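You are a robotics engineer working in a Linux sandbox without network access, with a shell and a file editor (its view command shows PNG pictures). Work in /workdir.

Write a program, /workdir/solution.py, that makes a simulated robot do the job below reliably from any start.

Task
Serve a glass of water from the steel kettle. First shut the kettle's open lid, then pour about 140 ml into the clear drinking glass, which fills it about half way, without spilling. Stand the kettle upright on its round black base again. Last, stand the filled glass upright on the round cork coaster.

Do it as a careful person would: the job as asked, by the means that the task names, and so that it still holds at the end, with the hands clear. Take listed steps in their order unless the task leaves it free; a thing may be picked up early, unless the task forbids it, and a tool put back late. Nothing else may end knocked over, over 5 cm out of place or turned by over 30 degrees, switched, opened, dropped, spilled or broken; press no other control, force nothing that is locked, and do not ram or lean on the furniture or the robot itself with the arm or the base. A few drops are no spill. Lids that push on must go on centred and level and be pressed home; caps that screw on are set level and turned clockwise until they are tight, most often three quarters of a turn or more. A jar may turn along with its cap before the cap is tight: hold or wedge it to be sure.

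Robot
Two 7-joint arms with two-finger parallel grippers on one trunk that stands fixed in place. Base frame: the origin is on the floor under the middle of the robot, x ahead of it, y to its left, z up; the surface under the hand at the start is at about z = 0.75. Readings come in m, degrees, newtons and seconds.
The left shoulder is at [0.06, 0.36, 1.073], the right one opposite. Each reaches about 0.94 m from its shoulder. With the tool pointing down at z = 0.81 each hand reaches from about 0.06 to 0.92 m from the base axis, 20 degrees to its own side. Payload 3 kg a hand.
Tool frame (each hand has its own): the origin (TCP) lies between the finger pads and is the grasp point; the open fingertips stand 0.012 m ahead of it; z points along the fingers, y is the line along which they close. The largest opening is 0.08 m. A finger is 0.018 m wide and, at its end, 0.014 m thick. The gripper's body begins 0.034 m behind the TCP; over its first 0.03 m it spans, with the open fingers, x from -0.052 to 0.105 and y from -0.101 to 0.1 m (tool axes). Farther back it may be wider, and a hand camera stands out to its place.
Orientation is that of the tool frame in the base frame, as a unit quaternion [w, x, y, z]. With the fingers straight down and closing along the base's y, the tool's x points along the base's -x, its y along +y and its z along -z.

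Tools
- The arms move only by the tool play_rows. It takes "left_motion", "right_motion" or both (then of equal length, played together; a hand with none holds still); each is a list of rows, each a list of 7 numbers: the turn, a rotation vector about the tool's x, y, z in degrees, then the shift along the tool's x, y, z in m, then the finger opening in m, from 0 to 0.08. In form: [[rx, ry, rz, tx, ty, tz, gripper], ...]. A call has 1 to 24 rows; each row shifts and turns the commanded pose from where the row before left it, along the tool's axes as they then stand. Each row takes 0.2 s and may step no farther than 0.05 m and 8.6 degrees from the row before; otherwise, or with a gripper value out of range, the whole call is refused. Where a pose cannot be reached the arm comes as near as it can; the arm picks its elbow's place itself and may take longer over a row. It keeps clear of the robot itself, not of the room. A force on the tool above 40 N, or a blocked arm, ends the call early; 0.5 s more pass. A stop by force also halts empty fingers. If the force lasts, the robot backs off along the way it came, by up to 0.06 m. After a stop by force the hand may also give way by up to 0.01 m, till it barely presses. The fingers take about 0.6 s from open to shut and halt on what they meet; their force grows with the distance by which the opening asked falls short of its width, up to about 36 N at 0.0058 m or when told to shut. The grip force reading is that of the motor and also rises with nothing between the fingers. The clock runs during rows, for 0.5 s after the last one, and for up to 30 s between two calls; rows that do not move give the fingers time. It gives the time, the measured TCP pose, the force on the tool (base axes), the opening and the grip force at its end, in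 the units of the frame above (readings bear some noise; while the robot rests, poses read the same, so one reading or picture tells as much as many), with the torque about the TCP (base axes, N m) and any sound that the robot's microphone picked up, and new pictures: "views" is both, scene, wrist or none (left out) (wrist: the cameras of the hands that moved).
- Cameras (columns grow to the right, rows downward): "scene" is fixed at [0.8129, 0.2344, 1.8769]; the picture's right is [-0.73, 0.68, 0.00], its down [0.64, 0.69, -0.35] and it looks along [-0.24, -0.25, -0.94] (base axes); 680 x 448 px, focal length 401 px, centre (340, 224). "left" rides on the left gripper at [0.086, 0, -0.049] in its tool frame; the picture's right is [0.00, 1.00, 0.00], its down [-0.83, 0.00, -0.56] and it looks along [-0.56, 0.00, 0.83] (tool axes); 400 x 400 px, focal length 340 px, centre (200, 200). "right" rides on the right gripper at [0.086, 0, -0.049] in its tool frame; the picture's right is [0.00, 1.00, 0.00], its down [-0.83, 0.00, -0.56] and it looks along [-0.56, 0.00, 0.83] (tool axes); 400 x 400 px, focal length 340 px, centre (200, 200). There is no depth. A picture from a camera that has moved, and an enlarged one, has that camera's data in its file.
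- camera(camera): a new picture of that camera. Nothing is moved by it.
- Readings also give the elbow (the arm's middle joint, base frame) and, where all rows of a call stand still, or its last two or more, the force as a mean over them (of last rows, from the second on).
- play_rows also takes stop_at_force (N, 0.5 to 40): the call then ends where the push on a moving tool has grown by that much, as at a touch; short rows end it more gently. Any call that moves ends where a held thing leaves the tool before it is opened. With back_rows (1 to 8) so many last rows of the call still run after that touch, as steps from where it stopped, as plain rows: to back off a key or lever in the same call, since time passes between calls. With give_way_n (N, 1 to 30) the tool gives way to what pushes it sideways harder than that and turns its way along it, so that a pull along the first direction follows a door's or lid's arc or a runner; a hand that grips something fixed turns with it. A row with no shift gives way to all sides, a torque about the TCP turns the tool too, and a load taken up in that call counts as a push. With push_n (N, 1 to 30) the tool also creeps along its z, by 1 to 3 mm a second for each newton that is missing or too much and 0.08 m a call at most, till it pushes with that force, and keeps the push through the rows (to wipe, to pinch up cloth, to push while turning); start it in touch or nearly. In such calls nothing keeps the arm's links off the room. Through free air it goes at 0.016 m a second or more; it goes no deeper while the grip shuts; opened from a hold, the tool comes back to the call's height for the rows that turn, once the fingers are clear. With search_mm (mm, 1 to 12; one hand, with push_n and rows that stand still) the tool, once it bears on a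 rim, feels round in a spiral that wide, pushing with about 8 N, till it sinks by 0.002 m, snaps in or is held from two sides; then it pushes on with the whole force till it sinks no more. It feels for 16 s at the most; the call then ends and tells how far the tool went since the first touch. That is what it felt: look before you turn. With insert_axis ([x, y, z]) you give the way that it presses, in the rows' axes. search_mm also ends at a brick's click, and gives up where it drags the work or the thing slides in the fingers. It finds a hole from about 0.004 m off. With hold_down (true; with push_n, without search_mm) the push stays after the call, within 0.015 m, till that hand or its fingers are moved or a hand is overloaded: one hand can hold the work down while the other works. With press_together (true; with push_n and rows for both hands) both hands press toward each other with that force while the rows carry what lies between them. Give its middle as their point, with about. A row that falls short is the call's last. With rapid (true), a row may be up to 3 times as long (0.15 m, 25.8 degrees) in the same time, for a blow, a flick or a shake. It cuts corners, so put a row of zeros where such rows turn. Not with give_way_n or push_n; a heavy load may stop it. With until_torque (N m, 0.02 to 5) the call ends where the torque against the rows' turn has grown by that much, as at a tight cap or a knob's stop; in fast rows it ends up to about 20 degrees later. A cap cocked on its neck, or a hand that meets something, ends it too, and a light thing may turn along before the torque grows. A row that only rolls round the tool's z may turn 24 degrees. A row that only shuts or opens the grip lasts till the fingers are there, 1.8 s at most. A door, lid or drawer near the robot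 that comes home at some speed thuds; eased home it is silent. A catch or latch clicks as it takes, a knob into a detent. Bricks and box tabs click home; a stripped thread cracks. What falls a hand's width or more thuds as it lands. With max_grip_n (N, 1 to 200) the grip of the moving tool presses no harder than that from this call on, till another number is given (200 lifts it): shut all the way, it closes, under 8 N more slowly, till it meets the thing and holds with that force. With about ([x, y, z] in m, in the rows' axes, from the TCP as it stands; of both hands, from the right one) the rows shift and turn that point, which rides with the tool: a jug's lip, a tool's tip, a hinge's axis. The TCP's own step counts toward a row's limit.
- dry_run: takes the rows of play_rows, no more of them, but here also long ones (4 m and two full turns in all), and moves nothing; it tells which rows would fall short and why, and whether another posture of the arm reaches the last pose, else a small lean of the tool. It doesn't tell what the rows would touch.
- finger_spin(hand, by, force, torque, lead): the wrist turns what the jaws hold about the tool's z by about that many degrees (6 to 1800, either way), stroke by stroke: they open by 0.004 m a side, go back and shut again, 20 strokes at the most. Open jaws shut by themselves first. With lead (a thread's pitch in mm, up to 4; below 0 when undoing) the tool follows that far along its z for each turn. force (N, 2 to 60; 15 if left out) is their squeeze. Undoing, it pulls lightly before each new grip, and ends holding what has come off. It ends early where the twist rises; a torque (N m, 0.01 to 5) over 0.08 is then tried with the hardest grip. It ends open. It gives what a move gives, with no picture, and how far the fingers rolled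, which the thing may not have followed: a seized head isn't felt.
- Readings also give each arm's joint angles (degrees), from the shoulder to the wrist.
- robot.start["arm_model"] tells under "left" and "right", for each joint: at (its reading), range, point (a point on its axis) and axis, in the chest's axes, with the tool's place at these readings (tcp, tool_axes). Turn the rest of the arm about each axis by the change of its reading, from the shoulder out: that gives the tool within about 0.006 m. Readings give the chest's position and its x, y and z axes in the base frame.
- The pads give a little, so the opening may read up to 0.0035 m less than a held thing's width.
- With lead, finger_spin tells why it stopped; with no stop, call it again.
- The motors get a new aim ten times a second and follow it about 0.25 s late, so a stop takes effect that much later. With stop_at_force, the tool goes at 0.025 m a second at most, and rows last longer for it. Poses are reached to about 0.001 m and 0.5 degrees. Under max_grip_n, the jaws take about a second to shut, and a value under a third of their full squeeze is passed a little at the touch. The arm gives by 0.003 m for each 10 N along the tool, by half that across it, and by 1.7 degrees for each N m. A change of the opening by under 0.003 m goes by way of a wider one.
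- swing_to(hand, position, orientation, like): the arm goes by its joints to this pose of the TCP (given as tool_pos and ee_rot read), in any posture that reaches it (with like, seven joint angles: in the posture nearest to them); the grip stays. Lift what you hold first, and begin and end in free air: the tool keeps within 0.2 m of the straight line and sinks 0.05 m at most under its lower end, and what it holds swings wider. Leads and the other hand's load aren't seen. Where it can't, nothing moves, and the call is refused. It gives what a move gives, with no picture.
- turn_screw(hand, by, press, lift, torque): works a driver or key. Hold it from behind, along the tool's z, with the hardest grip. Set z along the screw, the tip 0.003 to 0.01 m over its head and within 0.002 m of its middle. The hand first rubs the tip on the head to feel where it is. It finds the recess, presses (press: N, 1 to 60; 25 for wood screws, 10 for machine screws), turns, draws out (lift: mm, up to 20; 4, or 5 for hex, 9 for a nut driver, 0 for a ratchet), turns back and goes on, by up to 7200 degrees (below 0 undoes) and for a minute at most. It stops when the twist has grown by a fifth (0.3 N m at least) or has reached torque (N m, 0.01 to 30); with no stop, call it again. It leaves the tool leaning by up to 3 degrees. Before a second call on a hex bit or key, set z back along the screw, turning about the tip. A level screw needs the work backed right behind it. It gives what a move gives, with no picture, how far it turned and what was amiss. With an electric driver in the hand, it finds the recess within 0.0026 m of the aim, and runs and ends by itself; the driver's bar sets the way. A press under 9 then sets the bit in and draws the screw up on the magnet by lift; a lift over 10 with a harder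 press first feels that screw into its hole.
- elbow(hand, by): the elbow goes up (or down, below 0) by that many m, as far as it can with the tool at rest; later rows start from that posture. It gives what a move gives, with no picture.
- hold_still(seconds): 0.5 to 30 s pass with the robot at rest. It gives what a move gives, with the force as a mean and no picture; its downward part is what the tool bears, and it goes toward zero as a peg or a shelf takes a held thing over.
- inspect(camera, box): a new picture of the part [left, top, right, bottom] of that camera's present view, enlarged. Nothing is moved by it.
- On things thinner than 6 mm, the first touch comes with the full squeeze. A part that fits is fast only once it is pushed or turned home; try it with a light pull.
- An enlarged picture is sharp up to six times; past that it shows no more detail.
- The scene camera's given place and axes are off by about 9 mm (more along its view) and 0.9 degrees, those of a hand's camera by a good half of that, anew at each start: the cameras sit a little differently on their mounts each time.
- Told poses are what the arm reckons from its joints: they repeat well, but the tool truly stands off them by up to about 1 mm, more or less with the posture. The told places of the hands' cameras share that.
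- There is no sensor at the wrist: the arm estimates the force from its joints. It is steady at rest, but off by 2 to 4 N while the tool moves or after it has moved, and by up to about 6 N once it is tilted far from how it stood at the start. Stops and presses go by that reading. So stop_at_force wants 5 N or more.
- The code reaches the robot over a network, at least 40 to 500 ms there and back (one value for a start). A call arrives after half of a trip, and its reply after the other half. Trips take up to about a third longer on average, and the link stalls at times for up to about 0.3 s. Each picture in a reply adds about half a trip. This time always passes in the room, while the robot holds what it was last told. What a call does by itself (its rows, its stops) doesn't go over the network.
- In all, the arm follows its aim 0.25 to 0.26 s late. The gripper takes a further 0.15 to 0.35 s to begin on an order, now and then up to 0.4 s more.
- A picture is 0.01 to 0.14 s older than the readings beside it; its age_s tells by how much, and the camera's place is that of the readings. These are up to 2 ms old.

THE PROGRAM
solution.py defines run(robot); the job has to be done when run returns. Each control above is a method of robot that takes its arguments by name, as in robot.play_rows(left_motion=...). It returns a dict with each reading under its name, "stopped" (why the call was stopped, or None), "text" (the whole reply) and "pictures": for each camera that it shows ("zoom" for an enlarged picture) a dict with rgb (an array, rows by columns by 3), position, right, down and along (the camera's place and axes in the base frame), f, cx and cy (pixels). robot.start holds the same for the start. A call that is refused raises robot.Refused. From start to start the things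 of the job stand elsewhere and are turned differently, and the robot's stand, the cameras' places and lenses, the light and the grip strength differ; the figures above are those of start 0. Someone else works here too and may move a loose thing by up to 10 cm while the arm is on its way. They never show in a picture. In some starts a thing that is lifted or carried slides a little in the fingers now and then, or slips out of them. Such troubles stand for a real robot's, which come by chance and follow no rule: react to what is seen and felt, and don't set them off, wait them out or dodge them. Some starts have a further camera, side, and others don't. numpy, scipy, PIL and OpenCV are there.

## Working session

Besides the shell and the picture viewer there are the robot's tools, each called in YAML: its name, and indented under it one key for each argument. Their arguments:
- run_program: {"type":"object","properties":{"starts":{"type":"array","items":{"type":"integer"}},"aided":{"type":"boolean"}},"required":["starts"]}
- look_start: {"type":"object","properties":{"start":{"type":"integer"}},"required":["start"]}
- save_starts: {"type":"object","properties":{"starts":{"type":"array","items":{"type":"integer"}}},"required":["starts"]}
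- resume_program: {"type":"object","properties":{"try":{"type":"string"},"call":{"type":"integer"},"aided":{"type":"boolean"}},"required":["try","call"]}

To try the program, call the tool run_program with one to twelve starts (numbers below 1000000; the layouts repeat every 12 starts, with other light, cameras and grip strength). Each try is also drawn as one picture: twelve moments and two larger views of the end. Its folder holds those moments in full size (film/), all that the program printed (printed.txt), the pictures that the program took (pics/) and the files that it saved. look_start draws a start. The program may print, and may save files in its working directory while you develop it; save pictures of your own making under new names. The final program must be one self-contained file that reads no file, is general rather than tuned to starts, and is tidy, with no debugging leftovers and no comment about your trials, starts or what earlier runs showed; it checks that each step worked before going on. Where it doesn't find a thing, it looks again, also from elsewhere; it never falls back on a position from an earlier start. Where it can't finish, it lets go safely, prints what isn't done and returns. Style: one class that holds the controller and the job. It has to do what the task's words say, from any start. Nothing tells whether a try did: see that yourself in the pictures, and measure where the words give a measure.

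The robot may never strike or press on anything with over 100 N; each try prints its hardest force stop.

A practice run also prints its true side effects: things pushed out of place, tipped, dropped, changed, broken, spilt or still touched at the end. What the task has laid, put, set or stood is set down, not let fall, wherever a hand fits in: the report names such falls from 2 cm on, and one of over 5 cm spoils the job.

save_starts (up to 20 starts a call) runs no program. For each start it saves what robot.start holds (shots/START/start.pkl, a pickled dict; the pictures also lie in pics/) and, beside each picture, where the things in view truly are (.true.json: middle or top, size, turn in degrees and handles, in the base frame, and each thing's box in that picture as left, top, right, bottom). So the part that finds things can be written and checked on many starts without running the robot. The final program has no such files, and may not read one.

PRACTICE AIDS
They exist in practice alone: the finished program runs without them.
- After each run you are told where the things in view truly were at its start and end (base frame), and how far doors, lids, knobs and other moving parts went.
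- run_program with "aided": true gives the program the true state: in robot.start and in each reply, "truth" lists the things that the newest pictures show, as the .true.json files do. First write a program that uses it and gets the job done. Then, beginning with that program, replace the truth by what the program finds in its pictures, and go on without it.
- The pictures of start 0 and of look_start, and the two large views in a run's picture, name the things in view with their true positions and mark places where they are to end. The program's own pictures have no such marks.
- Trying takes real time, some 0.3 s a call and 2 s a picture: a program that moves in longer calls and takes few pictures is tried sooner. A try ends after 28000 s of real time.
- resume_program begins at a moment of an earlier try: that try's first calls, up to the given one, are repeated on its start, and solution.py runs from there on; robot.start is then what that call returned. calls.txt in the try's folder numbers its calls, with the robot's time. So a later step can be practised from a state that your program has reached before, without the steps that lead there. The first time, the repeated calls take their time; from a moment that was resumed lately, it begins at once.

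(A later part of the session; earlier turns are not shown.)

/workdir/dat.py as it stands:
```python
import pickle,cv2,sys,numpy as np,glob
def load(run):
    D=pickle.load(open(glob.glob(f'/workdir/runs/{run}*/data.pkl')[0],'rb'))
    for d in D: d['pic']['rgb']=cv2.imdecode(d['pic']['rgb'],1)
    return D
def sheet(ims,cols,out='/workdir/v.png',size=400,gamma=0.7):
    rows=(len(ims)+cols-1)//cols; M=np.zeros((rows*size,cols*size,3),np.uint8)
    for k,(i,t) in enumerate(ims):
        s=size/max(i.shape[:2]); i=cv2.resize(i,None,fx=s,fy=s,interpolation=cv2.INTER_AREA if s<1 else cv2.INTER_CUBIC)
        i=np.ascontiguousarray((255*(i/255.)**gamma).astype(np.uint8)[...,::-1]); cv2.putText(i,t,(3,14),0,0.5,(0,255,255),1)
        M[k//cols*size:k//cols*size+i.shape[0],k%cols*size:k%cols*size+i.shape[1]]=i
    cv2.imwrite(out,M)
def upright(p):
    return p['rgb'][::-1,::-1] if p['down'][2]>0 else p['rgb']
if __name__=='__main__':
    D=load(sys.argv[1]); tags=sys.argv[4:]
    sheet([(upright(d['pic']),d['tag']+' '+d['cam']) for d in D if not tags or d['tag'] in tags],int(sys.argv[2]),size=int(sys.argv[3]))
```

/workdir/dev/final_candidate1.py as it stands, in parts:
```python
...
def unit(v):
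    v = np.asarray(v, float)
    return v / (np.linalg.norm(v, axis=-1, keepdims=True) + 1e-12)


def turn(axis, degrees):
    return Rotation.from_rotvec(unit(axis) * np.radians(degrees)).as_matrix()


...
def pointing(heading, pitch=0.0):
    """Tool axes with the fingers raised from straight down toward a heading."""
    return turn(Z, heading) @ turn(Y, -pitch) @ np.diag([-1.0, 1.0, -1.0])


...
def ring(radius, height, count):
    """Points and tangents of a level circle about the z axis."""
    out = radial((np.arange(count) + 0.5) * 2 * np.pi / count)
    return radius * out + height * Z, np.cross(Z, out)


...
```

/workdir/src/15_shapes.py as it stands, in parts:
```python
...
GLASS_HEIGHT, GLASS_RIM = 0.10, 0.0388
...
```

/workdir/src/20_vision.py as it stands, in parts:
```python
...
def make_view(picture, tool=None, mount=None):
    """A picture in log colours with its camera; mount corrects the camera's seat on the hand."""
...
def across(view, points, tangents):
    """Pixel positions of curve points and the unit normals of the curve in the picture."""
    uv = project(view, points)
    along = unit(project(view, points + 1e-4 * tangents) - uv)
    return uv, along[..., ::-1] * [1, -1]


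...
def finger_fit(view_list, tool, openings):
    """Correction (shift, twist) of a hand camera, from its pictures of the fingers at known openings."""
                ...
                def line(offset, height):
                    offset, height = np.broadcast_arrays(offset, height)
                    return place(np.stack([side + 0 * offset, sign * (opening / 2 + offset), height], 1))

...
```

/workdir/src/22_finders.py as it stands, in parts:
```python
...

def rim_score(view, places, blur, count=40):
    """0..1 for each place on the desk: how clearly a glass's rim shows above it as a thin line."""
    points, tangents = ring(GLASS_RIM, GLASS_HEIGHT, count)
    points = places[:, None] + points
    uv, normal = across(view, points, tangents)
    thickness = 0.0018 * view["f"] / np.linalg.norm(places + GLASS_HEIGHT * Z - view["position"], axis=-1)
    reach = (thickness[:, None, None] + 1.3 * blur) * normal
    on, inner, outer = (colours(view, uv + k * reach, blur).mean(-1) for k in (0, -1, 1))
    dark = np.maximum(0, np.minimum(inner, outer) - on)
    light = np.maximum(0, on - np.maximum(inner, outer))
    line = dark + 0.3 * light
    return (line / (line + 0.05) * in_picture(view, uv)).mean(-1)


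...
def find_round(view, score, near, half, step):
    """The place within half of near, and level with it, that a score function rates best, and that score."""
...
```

View /workdir/v.png

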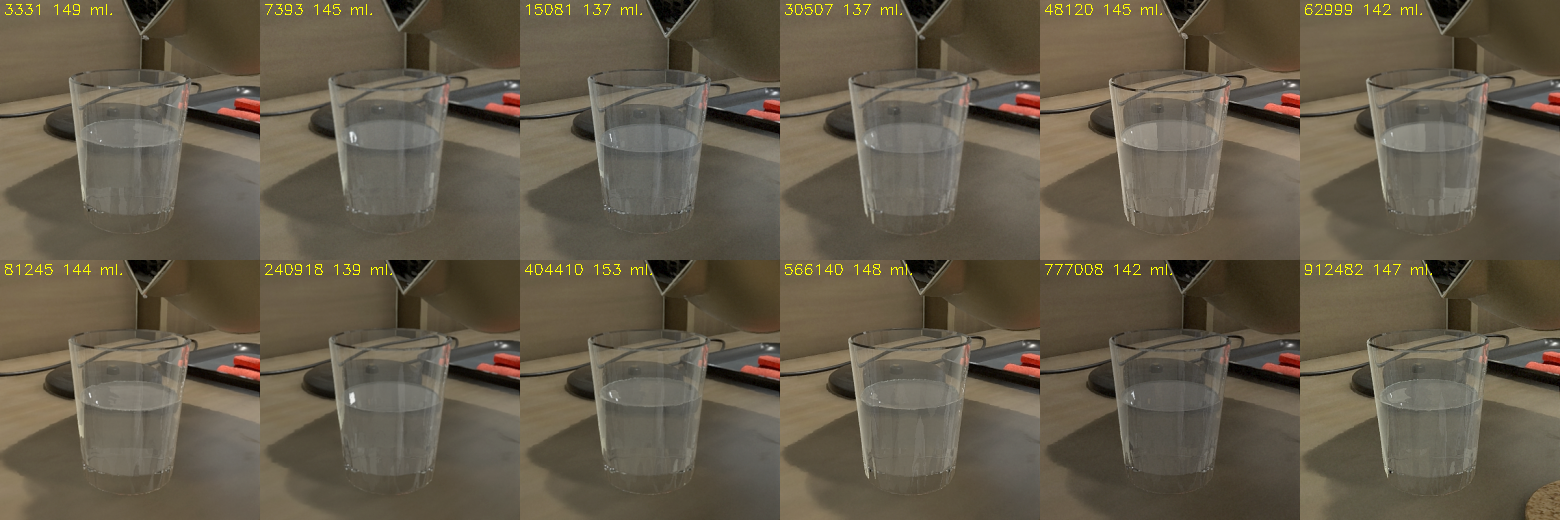

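View /workdir/runs/031_start15081/film.png

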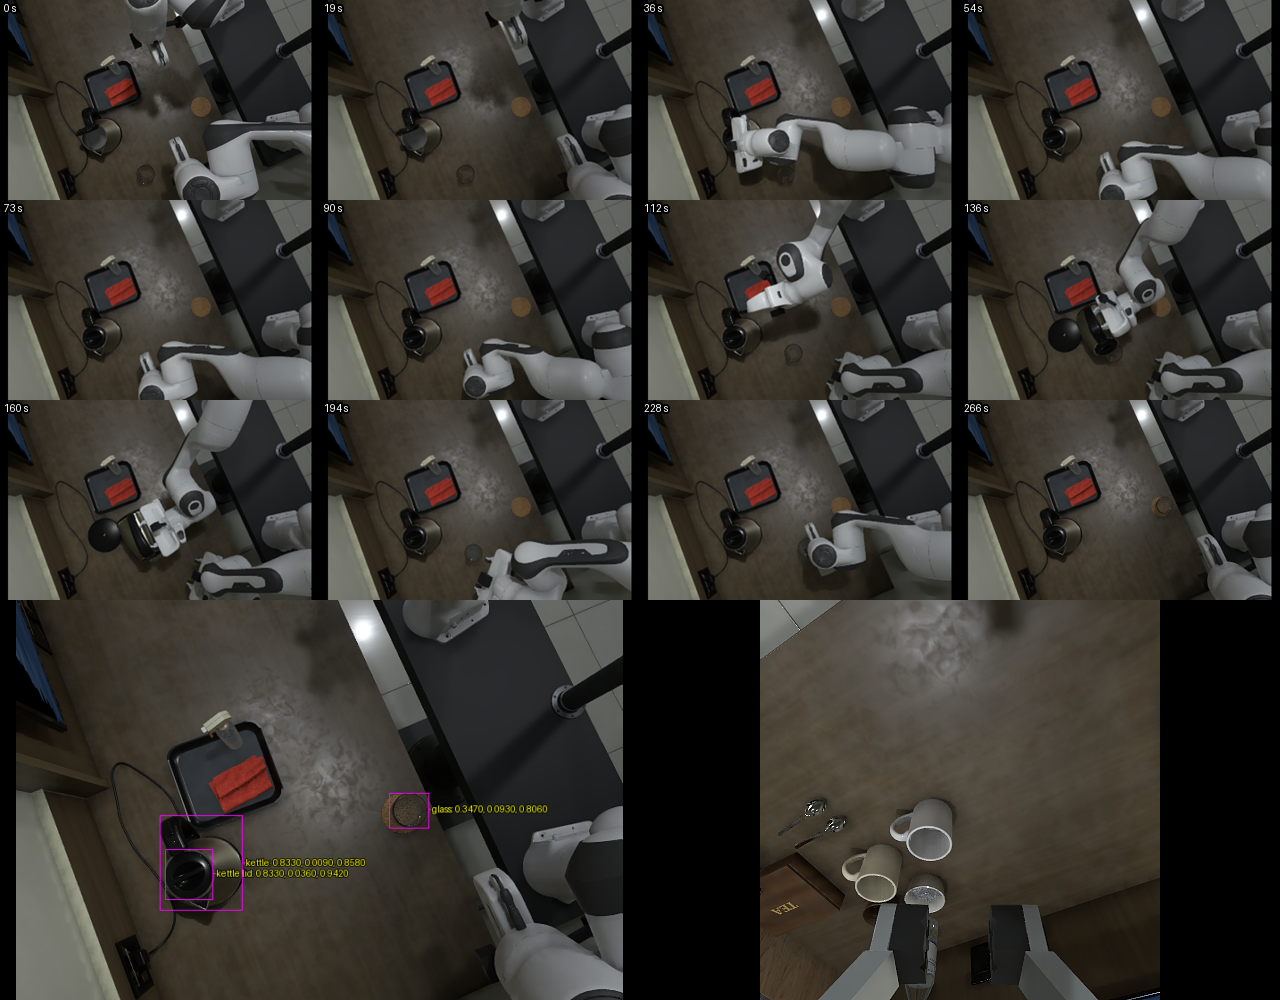

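run_program:
  starts: [135792,864205,52010,699999,281104,9473,358866,720715,44444,190305,603022,987659]

```text
start 135792: the program ran to its end; ended at 209 s after 162 calls; force stops 0; side effects: none; picture: runs/032_start135792/film.png
truly, at the start (base frame, m): kettle lid middle [0.832, 0.051, 0.996], turned to 79.9 degrees (shut 0.0, open 80.0); kettle middle [0.832, 0.058, 0.858], turned -93.0 degrees; glass middle [0.755, 0.38, 0.8], turned 98.0 degrees; coaster top [0.35, -0.117, 0.756], turned 128.0 degrees; wall socket switch middle [0.419, 0.591, 1.076], turned to 0.0 degrees (shut 0.0, open 14.0); coiled cord middle [0.773, 0.541, 1.014]; hair dryer middle [0.81, 0.524, 1.168], turned -89.0 degrees; spray trigger middle [0.686, -0.18, 0.917], turned to -0.0 degrees (shut 0.0, open 20.0); kettle switch middle [0.828, -0.016, 0.947], turned to 0.0 degrees (shut 0.0, open 14.0); spray bottle middle [0.665, -0.186, 0.853], turned -165.0 degrees
truly, at the end (base frame, m): kettle lid middle [0.832, 0.088, 0.942], turned to -0.0 degrees (shut 0.0, open 80.0); kettle middle [0.832, 0.06, 0.858], turned -91.0 degrees; glass middle [0.345, -0.115, 0.806], turned 102.0 degrees; coaster top [0.35, -0.117, 0.756], turned 128.0 degrees; wall socket switch middle [0.419, 0.591, 1.076], turned to 0.0 degrees (shut 0.0, open 14.0)
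truly, parts that move: kettle lid turns from 0 (shut) to 80 (open) degrees: 79.9 at the start, -0 to 79.9 on the way, -0 at the end; wall socket switch turns from 0 (shut) to 14 (open) degrees: 0 at the start, 0 to 0 on the way, 0 at the end; spray trigger turns from 0 (shut) to 20 (open) degrees: -0 at the start, -0 to -0 on the way, -0 at the end; kettle switch turns from 0 (shut) to 14 (open) degrees: 0 at the start, 0 to 0 on the way, 0 at the end; kettle socket switch turns from 0 (shut) to 14 (open) degrees: 14 at the start, 14 to 14 on the way, 14 at the end; left desk drawer slides from 0 (shut) to 350 (open) mm: 0 at the start, 0 to 0 on the way, 0 at the end; middle desk drawer slides from 0 (shut) to 350 (open) mm: 0 at the start, 0 to 0 on the way, 0 at the end
Served about 142 ml.

start 864205: the program ran to its end; ended at 219 s after 159 calls; force stops 0; side effects: none; picture: runs/032_start864205/film.png
truly, at the start (base frame, m): kettle lid middle [0.882, 0.001, 0.996], turned to 79.9 degrees (shut 0.0, open 80.0); kettle middle [0.882, 0.008, 0.858], turned -93.0 degrees; glass middle [0.576, -0.026, 0.8], turned 12.0 degrees; coaster top [0.399, 0.196, 0.756], turned -74.0 degrees; kettle switch middle [0.878, -0.066, 0.947], turned to 0.0 degrees (shut 0.0, open 14.0); spray bottle middle [0.715, -0.236, 0.853], turned -165.0 degrees; hair dryer middle [0.86, 0.474, 1.168], turned -89.0 degrees; coiled cord middle [0.823, 0.491, 1.014]
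truly, at the end (base frame, m): kettle lid middle [0.884, 0.039, 0.942], turned to -0.0 degrees (shut 0.0, open 80.0); kettle middle [0.883, 0.012, 0.858], turned -90.0 degrees; glass middle [0.4, 0.197, 0.806], turned 22.0 degrees; coaster top [0.399, 0.196, 0.756], turned -74.0 degrees; wall socket switch middle [0.469, 0.541, 1.076], turned to 0.0 degrees (shut 0.0, open 14.0)
truly, parts that move: kettle lid turns from 0 (shut) to 80 (open) degrees: 79.9 at the start, -0 to 79.9 on the way, -0 at the end; kettle switch turns from 0 (shut) to 14 (open) degrees: 0 at the start, 0 to 0 on the way, 0 at the end; spray trigger turns from 0 (shut) to 20 (open) degrees: -0 at the start, -0 to -0 on the way, -0 at the end; kettle socket switch turns from 0 (shut) to 14 (open) degrees: 14 at the start, 14 to 14 on the way, 14 at the end; left desk drawer slides from 0 (shut) to 350 (open) mm: 0 at the start, 0 to 0 on the way, 0 at the end; middle desk drawer slides from 0 (shut) to 350 (open) mm: 0 at the start, 0 to 0 on the way, 0 at the end; wall socket switch turns from 0 (shut) to 14 (open) degrees: 0 at the start, 0 to 0 on the way, 0 at the end
Served about 141 ml.

start 52010: the program ran to its end; ended at 913 s after 579 calls; force stops 3, the hardest at 41 N; side effects: none; picture: runs/032_start52010/film.png
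truly, at the start (base frame, m): kettle lid middle [0.832, 0.051, 0.996], turned to 79.9 degrees (shut 0.0, open 80.0); kettle middle [0.832, 0.058, 0.858], turned -93.0 degrees; glass middle [0.577, 0.441, 0.8], turned 5.0 degrees; coaster top [0.519, 0.217, 0.756], turned -156.0 degrees; wall socket switch middle [0.419, 0.591, 1.076], turned to 0.0 degrees (shut 0.0, open 14.0); spray trigger middle [0.686, -0.18, 0.917], turned to -0.0 degrees (shut 0.0, open 20.0); hair dryer lead middle [0.773, 0.592, 1.217]; kettle switch middle [0.828, -0.016, 0.947], turned to 0.0 degrees (shut 0.0, open 14.0); hair dryer middle [0.81, 0.524, 1.168], turned -89.0 degrees; coiled cord middle [0.773, 0.541, 1.014]; spray bottle middle [0.665, -0.186, 0.853], turned -165.0 degrees; red cloth middle [0.682, -0.081, 0.761], its own corners [[0.625, -0.136, 0.756], [0.609, -0.124, 0.757], [0.744, -0.121, 0.759], [0.758, -0.114, 0.756]], 43% lying open; tray middle [0.71, -0.117, 0.759], turned -93.0 degrees
truly, at the end (base frame, m): kettle lid middle [0.832, 0.09, 0.942], turned to -0.0 degrees (shut 0.0, open 80.0); kettle middle [0.83, 0.063, 0.858], turned -93.0 degrees; glass middle [0.567, 0.255, 0.804], turned 39.0 degrees; coaster top [0.516, 0.214, 0.756], turned -153.0 degrees; wall socket switch middle [0.419, 0.591, 1.076], turned to 0.0 degrees (shut 0.0, open 14.0)
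truly, parts that move: kettle lid turns from 0 (shut) to 80 (open) degrees: 79.9 at the start, -0 to 79.9 on the way, -0 at the end; wall socket switch turns from 0 (shut) to 14 (open) degrees: 0 at the start, 0 to 0 on the way, 0 at the end; spray trigger turns from 0 (shut) to 20 (open) degrees: -0 at the start, -0 to -0 on the way, -0 at the end; kettle switch turns from 0 (shut) to 14 (open) degrees: 0 at the start, 0 to 0 on the way, 0 at the end; kettle socket switch turns from 0 (shut) to 14 (open) degrees: 14 at the start, 14 to 14 on the way, 14 at the end; left desk drawer slides from 0 (shut) to 350 (open) mm: 0 at the start, 0 to 0 on the way, 0 at the end
serve_glass was broken off: the glass could not be brought to its place
serve_glass was broken off: the glass could not be brought to its place
Not done: stand the glass on the coaster.

start 699999: the program ran to its end; ended at 164 s after 138 calls; force stops 0; side effects: none; picture: runs/032_start699999/film.png
truly, at the start (base frame, m): kettle lid middle [0.782, 0.001, 0.996], turned to 79.9 degrees (shut 0.0, open 80.0); kettle middle [0.782, 0.008, 0.858], turned -93.0 degrees; glass middle [0.503, 0.398, 0.8], turned 148.0 degrees; coaster top [0.367, 0.161, 0.756], turned 43.0 degrees; spray trigger middle [0.636, -0.23, 0.917], turned to -0.0 degrees (shut 0.0, open 20.0); kettle switch middle [0.778, -0.066, 0.947], turned to 0.0 degrees (shut 0.0, open 14.0); hair dryer middle [0.76, 0.474, 1.168], turned -89.0 degrees; spray bottle middle [0.615, -0.236, 0.853], turned -165.0 degrees; hair dryer lead middle [0.723, 0.542, 1.217]; red cloth middle [0.632, -0.131, 0.761], its own corners [[0.575, -0.186, 0.756], [0.559, -0.174, 0.757], [0.694, -0.171, 0.759], [0.708,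 -0.164, 0.756]], 43% lying open; coiled cord middle [0.723, 0.491, 1.014]; tray middle [0.66, -0.167, 0.759], turned -93.0 degrees
truly, at the end (base frame, m): kettle lid middle [0.783, 0.038, 0.942], turned to -0.0 degrees (shut 0.0, open 80.0); kettle middle [0.783, 0.011, 0.858], turned -90.0 degrees; glass middle [0.366, 0.161, 0.806], turned 119.0 degrees; coaster top [0.367, 0.161, 0.756], turned 43.0 degrees; hair dryer lead middle [0.723, 0.542, 1.217]; hair dryer middle [0.76, 0.474, 1.168], turned -89.0 degrees
truly, parts that move: kettle lid turns from 0 (shut) to 80 (open) degrees: 79.9 at the start, -0 to 79.9 on the way, -0 at the end; spray trigger turns from 0 (shut) to 20 (open) degrees: -0 at the start, -0 to -0 on the way, -0 at the end; kettle switch turns from 0 (shut) to 14 (open) degrees: 0 at the start, 0 to 0 on the way, 0 at the end; kettle socket switch turns from 0 (shut) to 14 (open) degrees: 14 at the start, 14 to 14 on the way, 14 at the end; left desk drawer slides from 0 (shut) to 350 (open) mm: 0 at the start, 0 to 0 on the way, 0 at the end
Served about 140 ml.

start 281104: the program ran to its end; ended at 231 s after 145 calls; force stops 0; side effects: none; picture: runs/032_start281104/film.png
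truly, at the start (base frame, m): kettle lid middle [0.832, 0.001, 0.996], turned to 79.9 degrees (shut 0.0, open 80.0); kettle middle [0.832, 0.008, 0.858], turned -93.0 degrees; glass middle [0.46, 0.268, 0.8], turned 42.0 degrees; coaster top [0.362, 0.011, 0.756], turned -163.0 degrees; spray trigger middle [0.686, -0.23, 0.917], turned to -0.0 degrees (shut 0.0, open 20.0); hair dryer middle [0.81, 0.474, 1.168], turned -89.0 degrees; kettle switch middle [0.828, -0.066, 0.947], turned to 0.0 degrees (shut 0.0, open 14.0); coiled cord middle [0.773, 0.491, 1.014]; spray bottle middle [0.665, -0.236, 0.853], turned -165.0 degrees; red cloth middle [0.682, -0.131, 0.761], its own corners [[0.625, -0.186, 0.756], [0.609, -0.174, 0.757], [0.744, -0.171, 0.759], [0.758, -0.164, 0.756]], 43% lying open; tray middle [0.71, -0.167, 0.759], turned -93.0 degrees
truly, at the end (base frame, m): kettle lid middle [0.831, 0.04, 0.942], turned to -0.0 degrees (shut 0.0, open 80.0); kettle middle [0.831, 0.012, 0.858], turned -89.0 degrees; glass middle [0.364, 0.012, 0.806], turned 41.0 degrees; coaster top [0.362, 0.011, 0.756], turned -163.0 degrees
truly, parts that move: kettle lid turns from 0 (shut) to 80 (open) degrees: 79.9 at the start, -0 to 79.9 on the way, -0 at the end; spray trigger turns from 0 (shut) to 20 (open) degrees: -0 at the start, -0 to -0 on the way, -0 at the end; kettle switch turns from 0 (shut) to 14 (open) degrees: 0 at the start, 0 to 0 on the way, 0 at the end; kettle socket switch turns from 0 (shut) to 14 (open) degrees: 14 at the start, 14 to 14 on the way, 14 at the end; left desk drawer slides from 0 (shut) to 350 (open) mm: 0 at the start, 0 to 0 on the way, 0 at the end
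Served about 139 ml.

start 9473: the program ran to its end; ended at 239 s after 155 calls; force stops 0; side effects: none; picture: runs/032_start9473/film.png
truly, at the start (base frame, m): kettle lid middle [0.882, 0.001, 0.996], turned to 79.9 degrees (shut 0.0, open 80.0); kettle middle [0.882, 0.008, 0.858], turned -93.0 degrees; glass middle [0.496, 0.009, 0.8], turned 168.0 degrees; coaster top [0.462, -0.205, 0.756], turned 145.0 degrees; coiled cord middle [0.823, 0.491, 1.014]; spray trigger middle [0.736, -0.23, 0.917], turned to -0.0 degrees (shut 0.0, open 20.0)
truly, at the end (base frame, m): kettle lid middle [0.883, 0.037, 0.942], turned to -0.0 degrees (shut 0.0, open 80.0); kettle middle [0.883, 0.01, 0.858], turned -90.0 degrees; glass middle [0.461, -0.206, 0.806], turned 168.0 degrees; coaster top [0.462, -0.205, 0.756], turned 145.0 degrees
truly, parts that move: kettle lid turns from 0 (shut) to 80 (open) degrees: 79.9 at the start, -0 to 79.9 on the way, -0 at the end; spray trigger turns from 0 (shut) to 20 (open) degrees: -0 at the start, -0 to -0 on the way, -0 at the end; kettle switch turns from 0 (shut) to 14 (open) degrees: 0 at the start, 0 to 0 on the way, 0 at the end; kettle socket switch turns from 0 (shut) to 14 (open) degrees: 14 at the start, 14 to 14 on the way, 14 at the end; left desk drawer slides from 0 (shut) to 350 (open) mm: 0 at the start, 0 to 0 on the way, 0 at the end
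Served about 144 ml.

start 358866: the program ran to its end; ended at 234 s after 153 calls; force stops 0; side effects: none; picture: runs/032_start358866/film.png
truly, at the start (base frame, m): kettle lid middle [0.882, 0.001, 0.996], turned to 79.9 degrees (shut 0.0, open 80.0); kettle middle [0.882, 0.008, 0.858], turned -93.0 degrees; glass middle [0.432, 0.281, 0.8], turned -147.0 degrees; coaster top [0.39, -0.136, 0.756], turned -9.0 degrees; spray trigger middle [0.736, -0.23, 0.917], turned to -0.0 degrees (shut 0.0, open 20.0); kettle switch middle [0.878, -0.066, 0.947], turned to 0.0 degrees (shut 0.0, open 14.0); spray bottle middle [0.715, -0.236, 0.853], turned -165.0 degrees; coiled cord middle [0.823, 0.491, 1.014]; hair dryer middle [0.86, 0.474, 1.168], turned -89.0 degrees; hair dryer lead middle [0.823, 0.542, 1.217]; red cloth middle [0.732, -0.131, 0.761], its own corners [[0.675, -0.186, 0.756], [0.659, -0.175, 0.757], [0.794, -0.171, 0.759], [0.808, -0.164, 0.756]], 43% lying open; tray middle [0.76, -0.167, 0.759], turned -93.0 degrees
truly, at the end (base frame, m): kettle lid middle [0.882, 0.036, 0.942], turned to -0.0 degrees (shut 0.0, open 80.0); kettle middle [0.882, 0.009, 0.858], turned -89.0 degrees; glass middle [0.389, -0.136, 0.806], turned -147.0 degrees; coaster top [0.39, -0.136, 0.756], turned -9.0 degrees
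truly, parts that move: kettle lid turns from 0 (shut) to 80 (open) degrees: 79.9 at the start, -0 to 79.9 on the way, -0 at the end; spray trigger turns from 0 (shut) to 20 (open) degrees: -0 at the start, -0 to -0 on the way, -0 at the end; kettle switch turns from 0 (shut) to 14 (open) degrees: 0 at the start, 0 to 0 on the way, 0 at the end; kettle socket switch turns from 0 (shut) to 14 (open) degrees: 14 at the start, 14 to 14 on the way, 14 at the end; left desk drawer slides from 0 (shut) to 350 (open) mm: 0 at the start, 0 to 0 on the way, 0 at the end; middle desk drawer slides from 0 (shut) to 350 (open) mm: 0 at the start, 0 to 0 on the way, 0 at the end
Served about 140 ml.

start 720715: the program ran to its end; ended at 230 s after 151 calls; force stops 0; side effects: none; picture: runs/032_start720715/film.png
truly, at the start (base frame, m): kettle lid middle [0.832, 0.001, 0.996], turned to 79.9 degrees (shut 0.0, open 80.0); kettle middle [0.832, 0.008, 0.858], turned -93.0 degrees; glass middle [0.464, 0.186, 0.8], turned 104.0 degrees; coaster top [0.432, -0.272, 0.756], turned -36.0 degrees; spray trigger middle [0.686, -0.23, 0.917], turned to -0.0 degrees (shut 0.0, open 20.0); coiled cord middle [0.773, 0.491, 1.014]; kettle switch middle [0.828, -0.066, 0.947], turned to 0.0 degrees (shut 0.0, open 14.0); spray bottle middle [0.665, -0.236, 0.853], turned -165.0 degrees; red cloth middle [0.682, -0.131, 0.761], its own corners [[0.625, -0.186, 0.756], [0.609, -0.174, 0.757], [0.744, -0.171, 0.759], [0.758, -0.164, 0.756]], 43% lying open
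truly, at the end (base frame, m): kettle lid middle [0.832, 0.04, 0.942], turned to -0.0 degrees (shut 0.0, open 80.0); kettle middle [0.829, 0.013, 0.858], turned -95.0 degrees; glass middle [0.43, -0.273, 0.806], turned 104.0 degrees; coaster top [0.432, -0.272, 0.756], turned -36.0 degrees
truly, parts that move: kettle lid turns from 0 (shut) to 80 (open) degrees: 79.9 at the start, -0 to 79.9 on the way, -0 at the end; spray trigger turns from 0 (shut) to 20 (open) degrees: -0 at the start, -0 to -0 on the way, -0 at the end; kettle switch turns from 0 (shut) to 14 (open) degrees: 0 at the start, 0 to 0 on the way, 0 at the end; kettle socket switch turns from 0 (shut) to 14 (open) degrees: 14 at the start, 14 to 14 on the way, 14 at the end; left desk drawer slides from 0 (shut) to 350 (open) mm: 0 at the start, 0 to 0 on the way, 0 at the end; middle desk drawer slides from 0 (shut) to 350 (open) mm: 0 at the start, 0 to 0 on the way, 0 at the end
Served about 146 ml.

start 44444: the program ran to its end; ended at 184 s after 143 calls; force stops 0; side effects: none; picture: runs/032_start44444/film.png
truly, at the start (base frame, m): kettle lid middle [0.832, 0.001, 0.996], turned to 79.9 degrees (shut 0.0, open 80.0); kettle middle [0.832, 0.008, 0.858], turned -93.0 degrees; glass middle [0.755, 0.3, 0.8], turned 35.0 degrees; coaster top [0.464, -0.107, 0.756], turned 115.0 degrees; coiled cord middle [0.773, 0.491, 1.014]; spray trigger middle [0.686, -0.23, 0.917], turned to -0.0 degrees (shut 0.0, open 20.0); kettle switch middle [0.828, -0.066, 0.947], turned to 0.0 degrees (shut 0.0, open 14.0); spray bottle middle [0.665, -0.236, 0.853], turned -165.0 degrees; red cloth middle [0.682, -0.131, 0.761], its own corners [[0.625, -0.186, 0.756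], [0.609, -0.174, 0.757], [0.744, -0.171, 0.759], [0.758, -0.164, 0.756]], 43% lying open; coaster middle [0.464, -0.107, 0.753], turned 115.0 degrees; tray middle [0.71, -0.167, 0.759], turned -93.0 degrees
truly, at the end (base frame, m): kettle lid middle [0.83, 0.038, 0.942], turned to -0.0 degrees (shut 0.0, open 80.0); kettle middle [0.831, 0.011, 0.858], turned -88.0 degrees; glass middle [0.466, -0.108, 0.806], turned 35.0 degrees; coaster top [0.464, -0.107, 0.756], turned 115.0 degrees
truly, parts that move: kettle lid turns from 0 (shut) to 80 (open) degrees: 79.9 at the start, -0 to 79.9 on the way, -0 at the end; spray trigger turns from 0 (shut) to 20 (open) degrees: -0 at the start, -0 to -0 on the way, -0 at the end; kettle switch turns from 0 (shut) to 14 (open) degrees: 0 at the start, 0 to 0 on the way, 0 at the end; kettle socket switch turns from 0 (shut) to 14 (open) degrees: 14 at the start, 14 to 14 on the way, 14 at the end; left desk drawer slides from 0 (shut) to 350 (open) mm: 0 at the start, 0 to 0 on the way, 0 at the end
Served about 141 ml.

start 190305: the program ran to its end; ended at 184 s after 137 calls; force stops 0; side effects: none; picture: runs/032_start190305/film.png
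truly, at the start (base frame, m): kettle lid middle [0.832, 0.001, 0.996], turned to 79.9 degrees (shut 0.0, open 80.0); kettle middle [0.832, 0.008, 0.858], turned -93.0 degrees; glass middle [0.712, 0.269, 0.8], turned -56.0 degrees; coaster top [0.348, 0.093, 0.756], turned 0.0 degrees; spray trigger middle [0.686, -0.23, 0.917], turned to -0.0 degrees (shut 0.0, open 20.0); coiled cord middle [0.773, 0.491, 1.014]; hair dryer lead middle [0.773, 0.542, 1.217]; hair dryer middle [0.81, 0.474, 1.168], turned -89.0 degrees; kettle switch middle [0.828, -0.066, 0.947], turned to 0.0 degrees (shut 0.0, open 14.0); spray bottle middle [0.665, -0.236, 0.853], turned -165.0 degrees; red cloth middle [0.682, -0.131, 0.761], its own corners [[0.625, -0.186, 0.756], [0.609, -0.174, 0.757], [0.744, -0.171, 0.759], [0.758, -0.164, 0.756]], 43% lying open; tray middle [0.71, -0.167, 0.759], turned -93.0 degrees
truly, at the end (base frame, m): kettle lid middle [0.833, 0.037, 0.942], turned to -0.0 degrees (shut 0.0, open 80.0); kettle middle [0.833, 0.01, 0.858], turned -89.0 degrees; glass middle [0.35, 0.091, 0.806], turned -56.0 degrees; coaster top [0.348, 0.093, 0.756], turned 0.0 degrees
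truly, parts that move: kettle lid turns from 0 (shut) to 80 (open) degrees: 79.9 at the start, -0 to 79.9 on the way, -0 at the end; spray trigger turns from 0 (shut) to 20 (open) degrees: -0 at the start, -0 to -0 on the way, -0 at the end; kettle switch turns from 0 (shut) to 14 (open) degrees: 0 at the start, 0 to 0 on the way, 0 at the end; kettle socket switch turns from 0 (shut) to 14 (open) degrees: 14 at the start, 14 to 14 on the way, 14 at the end; left desk drawer slides from 0 (shut) to 350 (open) mm: 0 at the start, 0 to 0 on the way, 0 at the end
Served about 144 ml.

start 603022: the program ran to its end; ended at 189 s after 137 calls; force stops 0; side effects: none; picture: runs/032_start603022/film.png
truly, at the start (base frame, m): kettle lid middle [0.832, 0.001, 0.996], turned to 79.9 degrees (shut 0.0, open 80.0); kettle middle [0.832, 0.008, 0.858], turned -93.0 degrees; glass middle [0.499, 0.256, 0.8], turned -149.0 degrees; coaster top [0.515, 0.104, 0.756], turned -66.0 degrees; spray trigger middle [0.686, -0.23, 0.917], turned to -0.0 degrees (shut 0.0, open 20.0); coiled cord middle [0.773, 0.491, 1.014]; kettle switch middle [0.828, -0.066, 0.947], turned to 0.0 degrees (shut 0.0, open 14.0)
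truly, at the end (base frame, m): kettle lid middle [0.83, 0.039, 0.942], turned to -0.0 degrees (shut 0.0, open 80.0); kettle middle [0.831, 0.011, 0.858], turned -88.0 degrees; glass middle [0.512, 0.104, 0.806], turned -149.0 degrees
truly, parts that move: kettle lid turns from 0 (shut) to 80 (open) degrees: 79.9 at the start, -0 to 79.9 on the way, -0 at the end; spray trigger turns from 0 (shut) to 20 (open) degrees: -0 at the start, -0 to -0 on the way, -0 at the end; kettle switch turns from 0 (shut) to 14 (open) degrees: 0 at the start, 0 to 0 on the way, 0 at the end; kettle socket switch turns from 0 (shut) to 14 (open) degrees: 14 at the start, 14 to 14 on the way, 14 at the end; left desk drawer slides from 0 (shut) to 350 (open) mm: 0 at the start, 0 to 0 on the way, 0 at the end
Served about 138 ml.

start 987659: the program ran to its end; ended at 214 s after 162 calls; force stops 0; side effects: none; picture: runs/032_start987659/film.png
truly, at the start (base frame, m): kettle lid middle [0.832, 0.001, 0.996], turned to 79.9 degrees (shut 0.0, open 80.0); kettle middle [0.832, 0.008, 0.858], turned -93.0 degrees; glass middle [0.639, 0.432, 0.8], turned -120.0 degrees; coaster top [0.39, 0.104, 0.756], turned 172.0 degrees; wall socket switch middle [0.419, 0.541, 1.076], turned to 0.0 degrees (shut 0.0, open 14.0); spray trigger middle [0.686, -0.23, 0.917], turned to -0.0 degrees (shut 0.0, open 20.0); hair dryer middle [0.81, 0.474, 1.168], turned -89.0 degrees; kettle switch middle [0.828, -0.066, 0.947], turned to 0.0 degrees (shut 0.0, open 14.0); hair dryer lead middle [0.773, 0.542, 1.217]; coiled cord middle [0.773, 0.491, 1.014]; spray bottle middle [0.665, -0.236, 0.853], turned -165.0 degrees; red cloth middle [0.682, -0.131, 0.761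], its own corners [[0.625, -0.186, 0.756], [0.609, -0.174, 0.757], [0.744, -0.171, 0.759], [0.758, -0.164, 0.756]], 43% lying open; tray middle [0.71, -0.167, 0.759], turned -93.0 degrees; hair dryer plug middle [0.907, 0.536, 1.182], turned -3.0 degrees
truly, at the end (base frame, m): kettle lid middle [0.832, 0.039, 0.942], turned to -0.0 degrees (shut 0.0, open 80.0); kettle middle [0.832, 0.012, 0.858], turned -88.0 degrees; glass middle [0.391, 0.102, 0.806], turned -155.0 degrees; coaster top [0.39, 0.104, 0.756], turned 172.0 degrees; wall socket switch middle [0.419, 0.541, 1.076], turned to 0.0 degrees (shut 0.0, open 14.0)
truly, parts that move: kettle lid turns from 0 (shut) to 80 (open) degrees: 79.9 at the start, -0 to 79.9 on the way, -0 at the end; wall socket switch turns from 0 (shut) to 14 (open) degrees: 0 at the start, 0 to 0 on the way, 0 at the end; spray trigger turns from 0 (shut) to 20 (open) degrees: -0 at the start, -0 to -0 on the way, -0 at the end; kettle switch turns from 0 (shut) to 14 (open) degrees: 0 at the start, 0 to 0 on the way, 0 at the end; kettle socket switch turns from 0 (shut) to 14 (open) degrees: 14 at the start, 14 to 14 on the way, 14 at the end; left desk drawer slides from 0 (shut) to 350 (open) mm: 0 at the start, 0 to 0 on the way, 0 at the end
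Served about 139 ml.
```

```bash
cd /workdir; cat > t_f.py <<'E'
import glob,sys,cv2,json,numpy as np
from dat import sheet
p=sys.argv[1]; fs=sorted(glob.glob(p+'/pics/*_left.png')); z=sorted(glob.glob(p+'/pics/*_zoom.png'))[-1].split('/')[-1]
fs=[f for f in fs if f.split('/')[-1]>z][int(sys.argv[2]):int(sys.argv[3])]; ims=[]
for f in fs:
    c=json.load(open(f[:-3]+'json')); ims.append((np.ascontiguousarray(cv2.imread(f)[...,::-1]),f.split('/')[-1][:3]+' %.3f %.3f %.3f'%tuple(c['position'])))
sheet(ims,5,size=300)
E
python t_f.py runs/032_start52010 3 18; sed -n '112,175p' runs/032_start52010/calls.txt | awk '{printf "%s:%s:%s ",$1,$2,substr($4,1,4)}'
```

```text
112:182.6:came 113:184.2:play 114:184.7:came 115:186.4:play 116:188.5:play 117:190.5:play 118:192.0:play 119:193.3:play 120:194.6:play 121:195.9:play 122:198.5:play 123:199.9:play 124:201.6:play 125:203.7:play 126:205.1:play 127:205.5:came 128:207.5:swin 129:208.0:came 130:209.8:play 131:210.2:came 132:211.9:play 133:212.3:came 134:214.1:play 135:216.5:swin 136:216.9:came 137:220.3:swin 138:220.7:came 139:224.2:swin 140:226.6:swin 141:227.1:came 142:230.1:swin 143:232.5:swin 144:232.9:came 145:236.1:swin 146:236.5:came 147:239.1:swin 148:239.5:came 149:241.1:play 150:241.5:came 151:243.2:play 152:243.6:came 153:245.4:play 154:247.8:swin 155:248.2:came 156:250.9:swin 157:251.3:came 158:253.9:swin 159:256.3:swin 160:256.7:came 161:259.6:swin 162:261.3:swin 163:261.7:came 164:264.1:swin 165:264.5:came 166:267.3:swin 167:267.7:came 168:269.3:play 169:269.7:came 170:271.4:play 171:271.7:came 172:273.5:play 173:276.0:swin 174:276.3:came 175:279.7:swin 
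```

View /workdir/v.png

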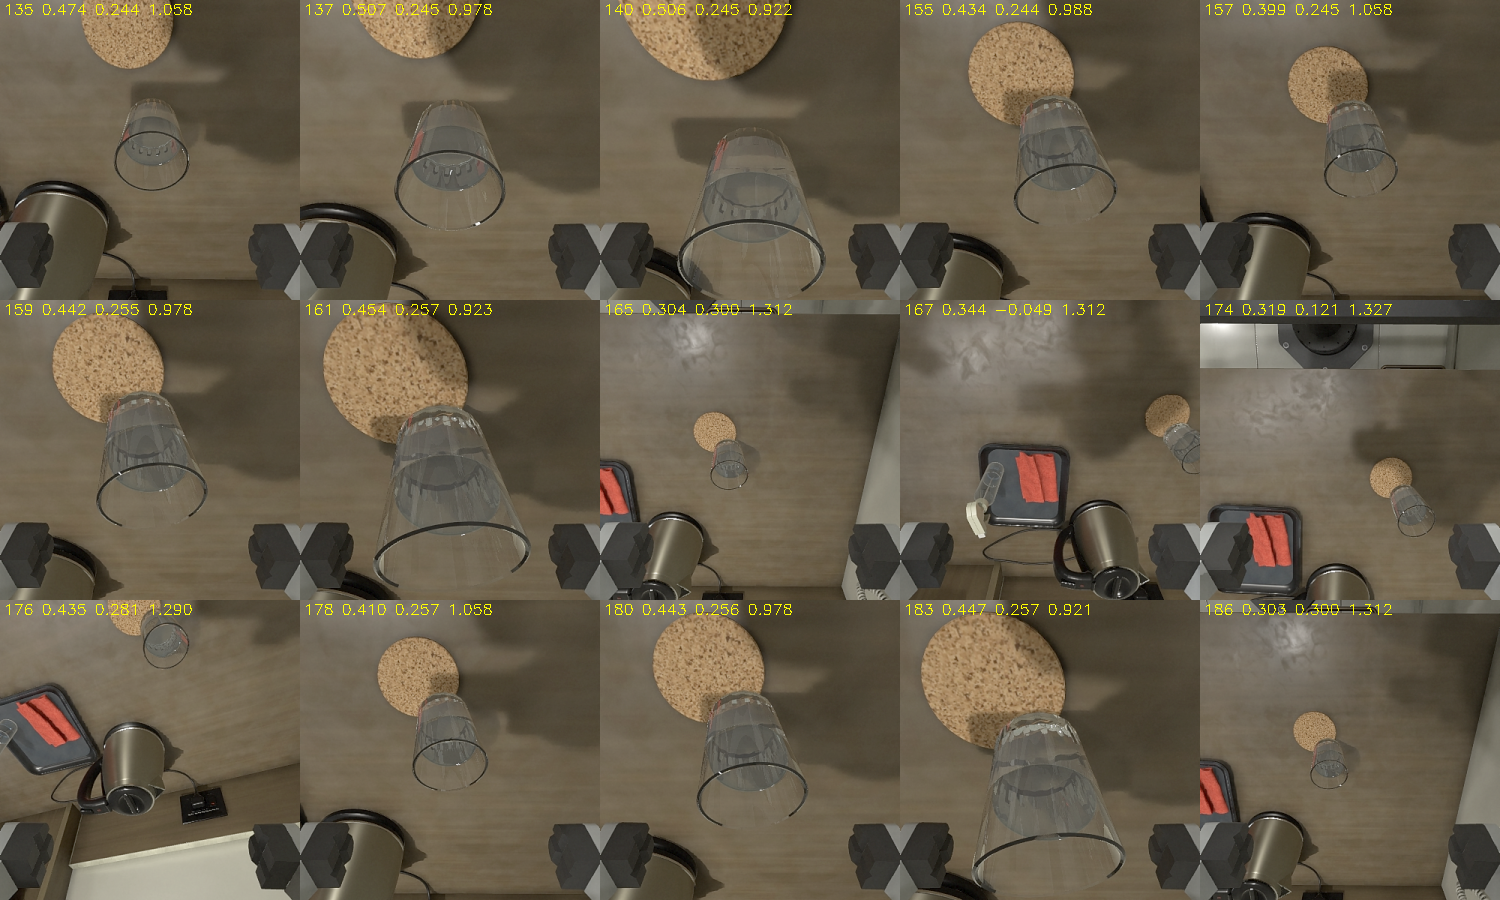

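```bash
cd /workdir && python - <<'E'
def rep(p,a,b):
    s=open(p).read(); assert s.count(a)==1,(p,a); open(p,'w').write(s.replace(a,b))
rep('src/22_finders.py','''def rim_score(view, places, blur, count=40):
    """0..1 for each place on the desk: how clearly a glass's rim shows above it as a thin line."""
    points, tangents = ring(GLASS_RIM, GLASS_HEIGHT, count)
    points = places[:, None] + points
    uv, normal = across(view, points, tangents)
''','''def rim_score(view, places, blur, count=40, lean=np.eye(3)):
    """0..1 for each place on the desk: how clearly a glass's rim shows above it as a thin line."""
    points, tangents = ring(GLASS_RIM, 0.0, count)
    uv, normal = across(view, places[:, None] + GLASS_HEIGHT * Z + points @ lean.T, tangents @ lean.T)
''')
E
cat > t_lean.py <<'E'
from pv import *
import json
from functools import partial
p='runs/032_start52010/pics/'
def pic(n):
    j=json.load(open(p+'%03d_left.json'%n)); j['rgb']=cv2.imread(p+'%03d_left.png'%n)[...,::-1]; return j
A=lambda q:np.array([q['right'],q['down'],q['along']]).T
s=pic(3); p0,R0=np.array([0.38,0.30,1.25]),pointing(0,-10)
def tool(q):
    R=A(q)@A(s).T@R0; return np.array(q['position'])-R@R0.T@(np.array(s['position'])-p0),R
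mount,q=finger_fit([make_view(pic(3)),make_view(pic(6))],(p0,R0),(0,.04)); print(q)
C=np.array([.516,.214,.75]); G=np.array([.567,.255,.75]); away=unit(G-C)
print('expected grasp point',G+0.003*away)
for n in (135,137,140,155,157,159,161,178,180,183):
    v=make_view(pic(n),tool(pic(n)),mount); near=G if n>150 else np.array([.64,.245,.75])
    o=[]
    for deg,dz in ((0,0),(5.5,.003),(7,.003),(9,.005)):
        pl,q=find_round(v,partial(rim_score,lean=turn(np.cross(Z,away),deg)),near+dz*Z,(.03,.03),.0015); o.append('%g: %.4f %.4f q%.2f'%(deg,*(pl-0.029*np.sin(np.radians(deg))*away)[:2],q))
    print(n,' | '.join(o))
E
python t_lean.py
```

```text
0.4735003709793091
expected grasp point [0.5693 0.2569 0.75  ]
135 0: 0.6371 0.2445 q0.92 | 5.5: 0.6330 0.2433 q0.74 | 7: 0.6335 0.2435 q0.61 | 9: 0.6318 0.2442 q0.52
137 0: 0.6380 0.2440 q0.80 | 5.5: 0.6323 0.2436 q0.57 | 7: 0.6307 0.2431 q0.47 | 9: 0.6289 0.2392 q0.41
140 0: 0.6393 0.2437 q0.66 | 5.5: 0.6309 0.2404 q0.54 | 7: 0.6295 0.2399 q0.51 | 9: 0.6247 0.2370 q0.44
155 0: 0.5793 0.2559 q0.35 | 5.5: 0.5766 0.2553 q0.49 | 7: 0.5754 0.2544 q0.52 | 9: 0.5721 0.2544 q0.50
157 0: 0.5735 0.2550 q0.45 | 5.5: 0.5756 0.2556 q0.52 | 7: 0.5745 0.2541 q0.57 | 9: 0.5714 0.2547 q0.56
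159 0: 0.5847 0.2552 q0.38 | 5.5: 0.5770 0.2552 q0.50 | 7: 0.5757 0.2546 q0.52 | 9: 0.5724 0.2548 q0.48
161 0: 0.5903 0.2548 q0.36 | 5.5: 0.5790 0.2560 q0.42 | 7: 0.5776 0.2556 q0.52 | 9: 0.5732 0.2533 q0.53
178 0: 0.5734 0.2549 q0.50 | 5.5: 0.5755 0.2555 q0.56 | 7: 0.5740 0.2543 q0.60 | 9: 0.5713 0.2538 q0.59
180 0: 0.5851 0.2554 q0.37 | 5.5: 0.5771 0.2554 q0.51 | 7: 0.5760 0.2548 q0.53 | 9: 0.5728 0.2544 q0.48
183 0: 0.5896 0.2645 q0.25 | 5.5: 0.5799 0.2560 q0.36 | 7: 0.5781 0.2557 q0.41 | 9: 0.5738 0.2540 q0.47
```

save_starts:
  starts: [52010]

```text
shots/52010: start.pkl, pics/000_scene.true.json, pics/000_right.true.json, pics/000_left.true.json, pics/000_side.true.json
```

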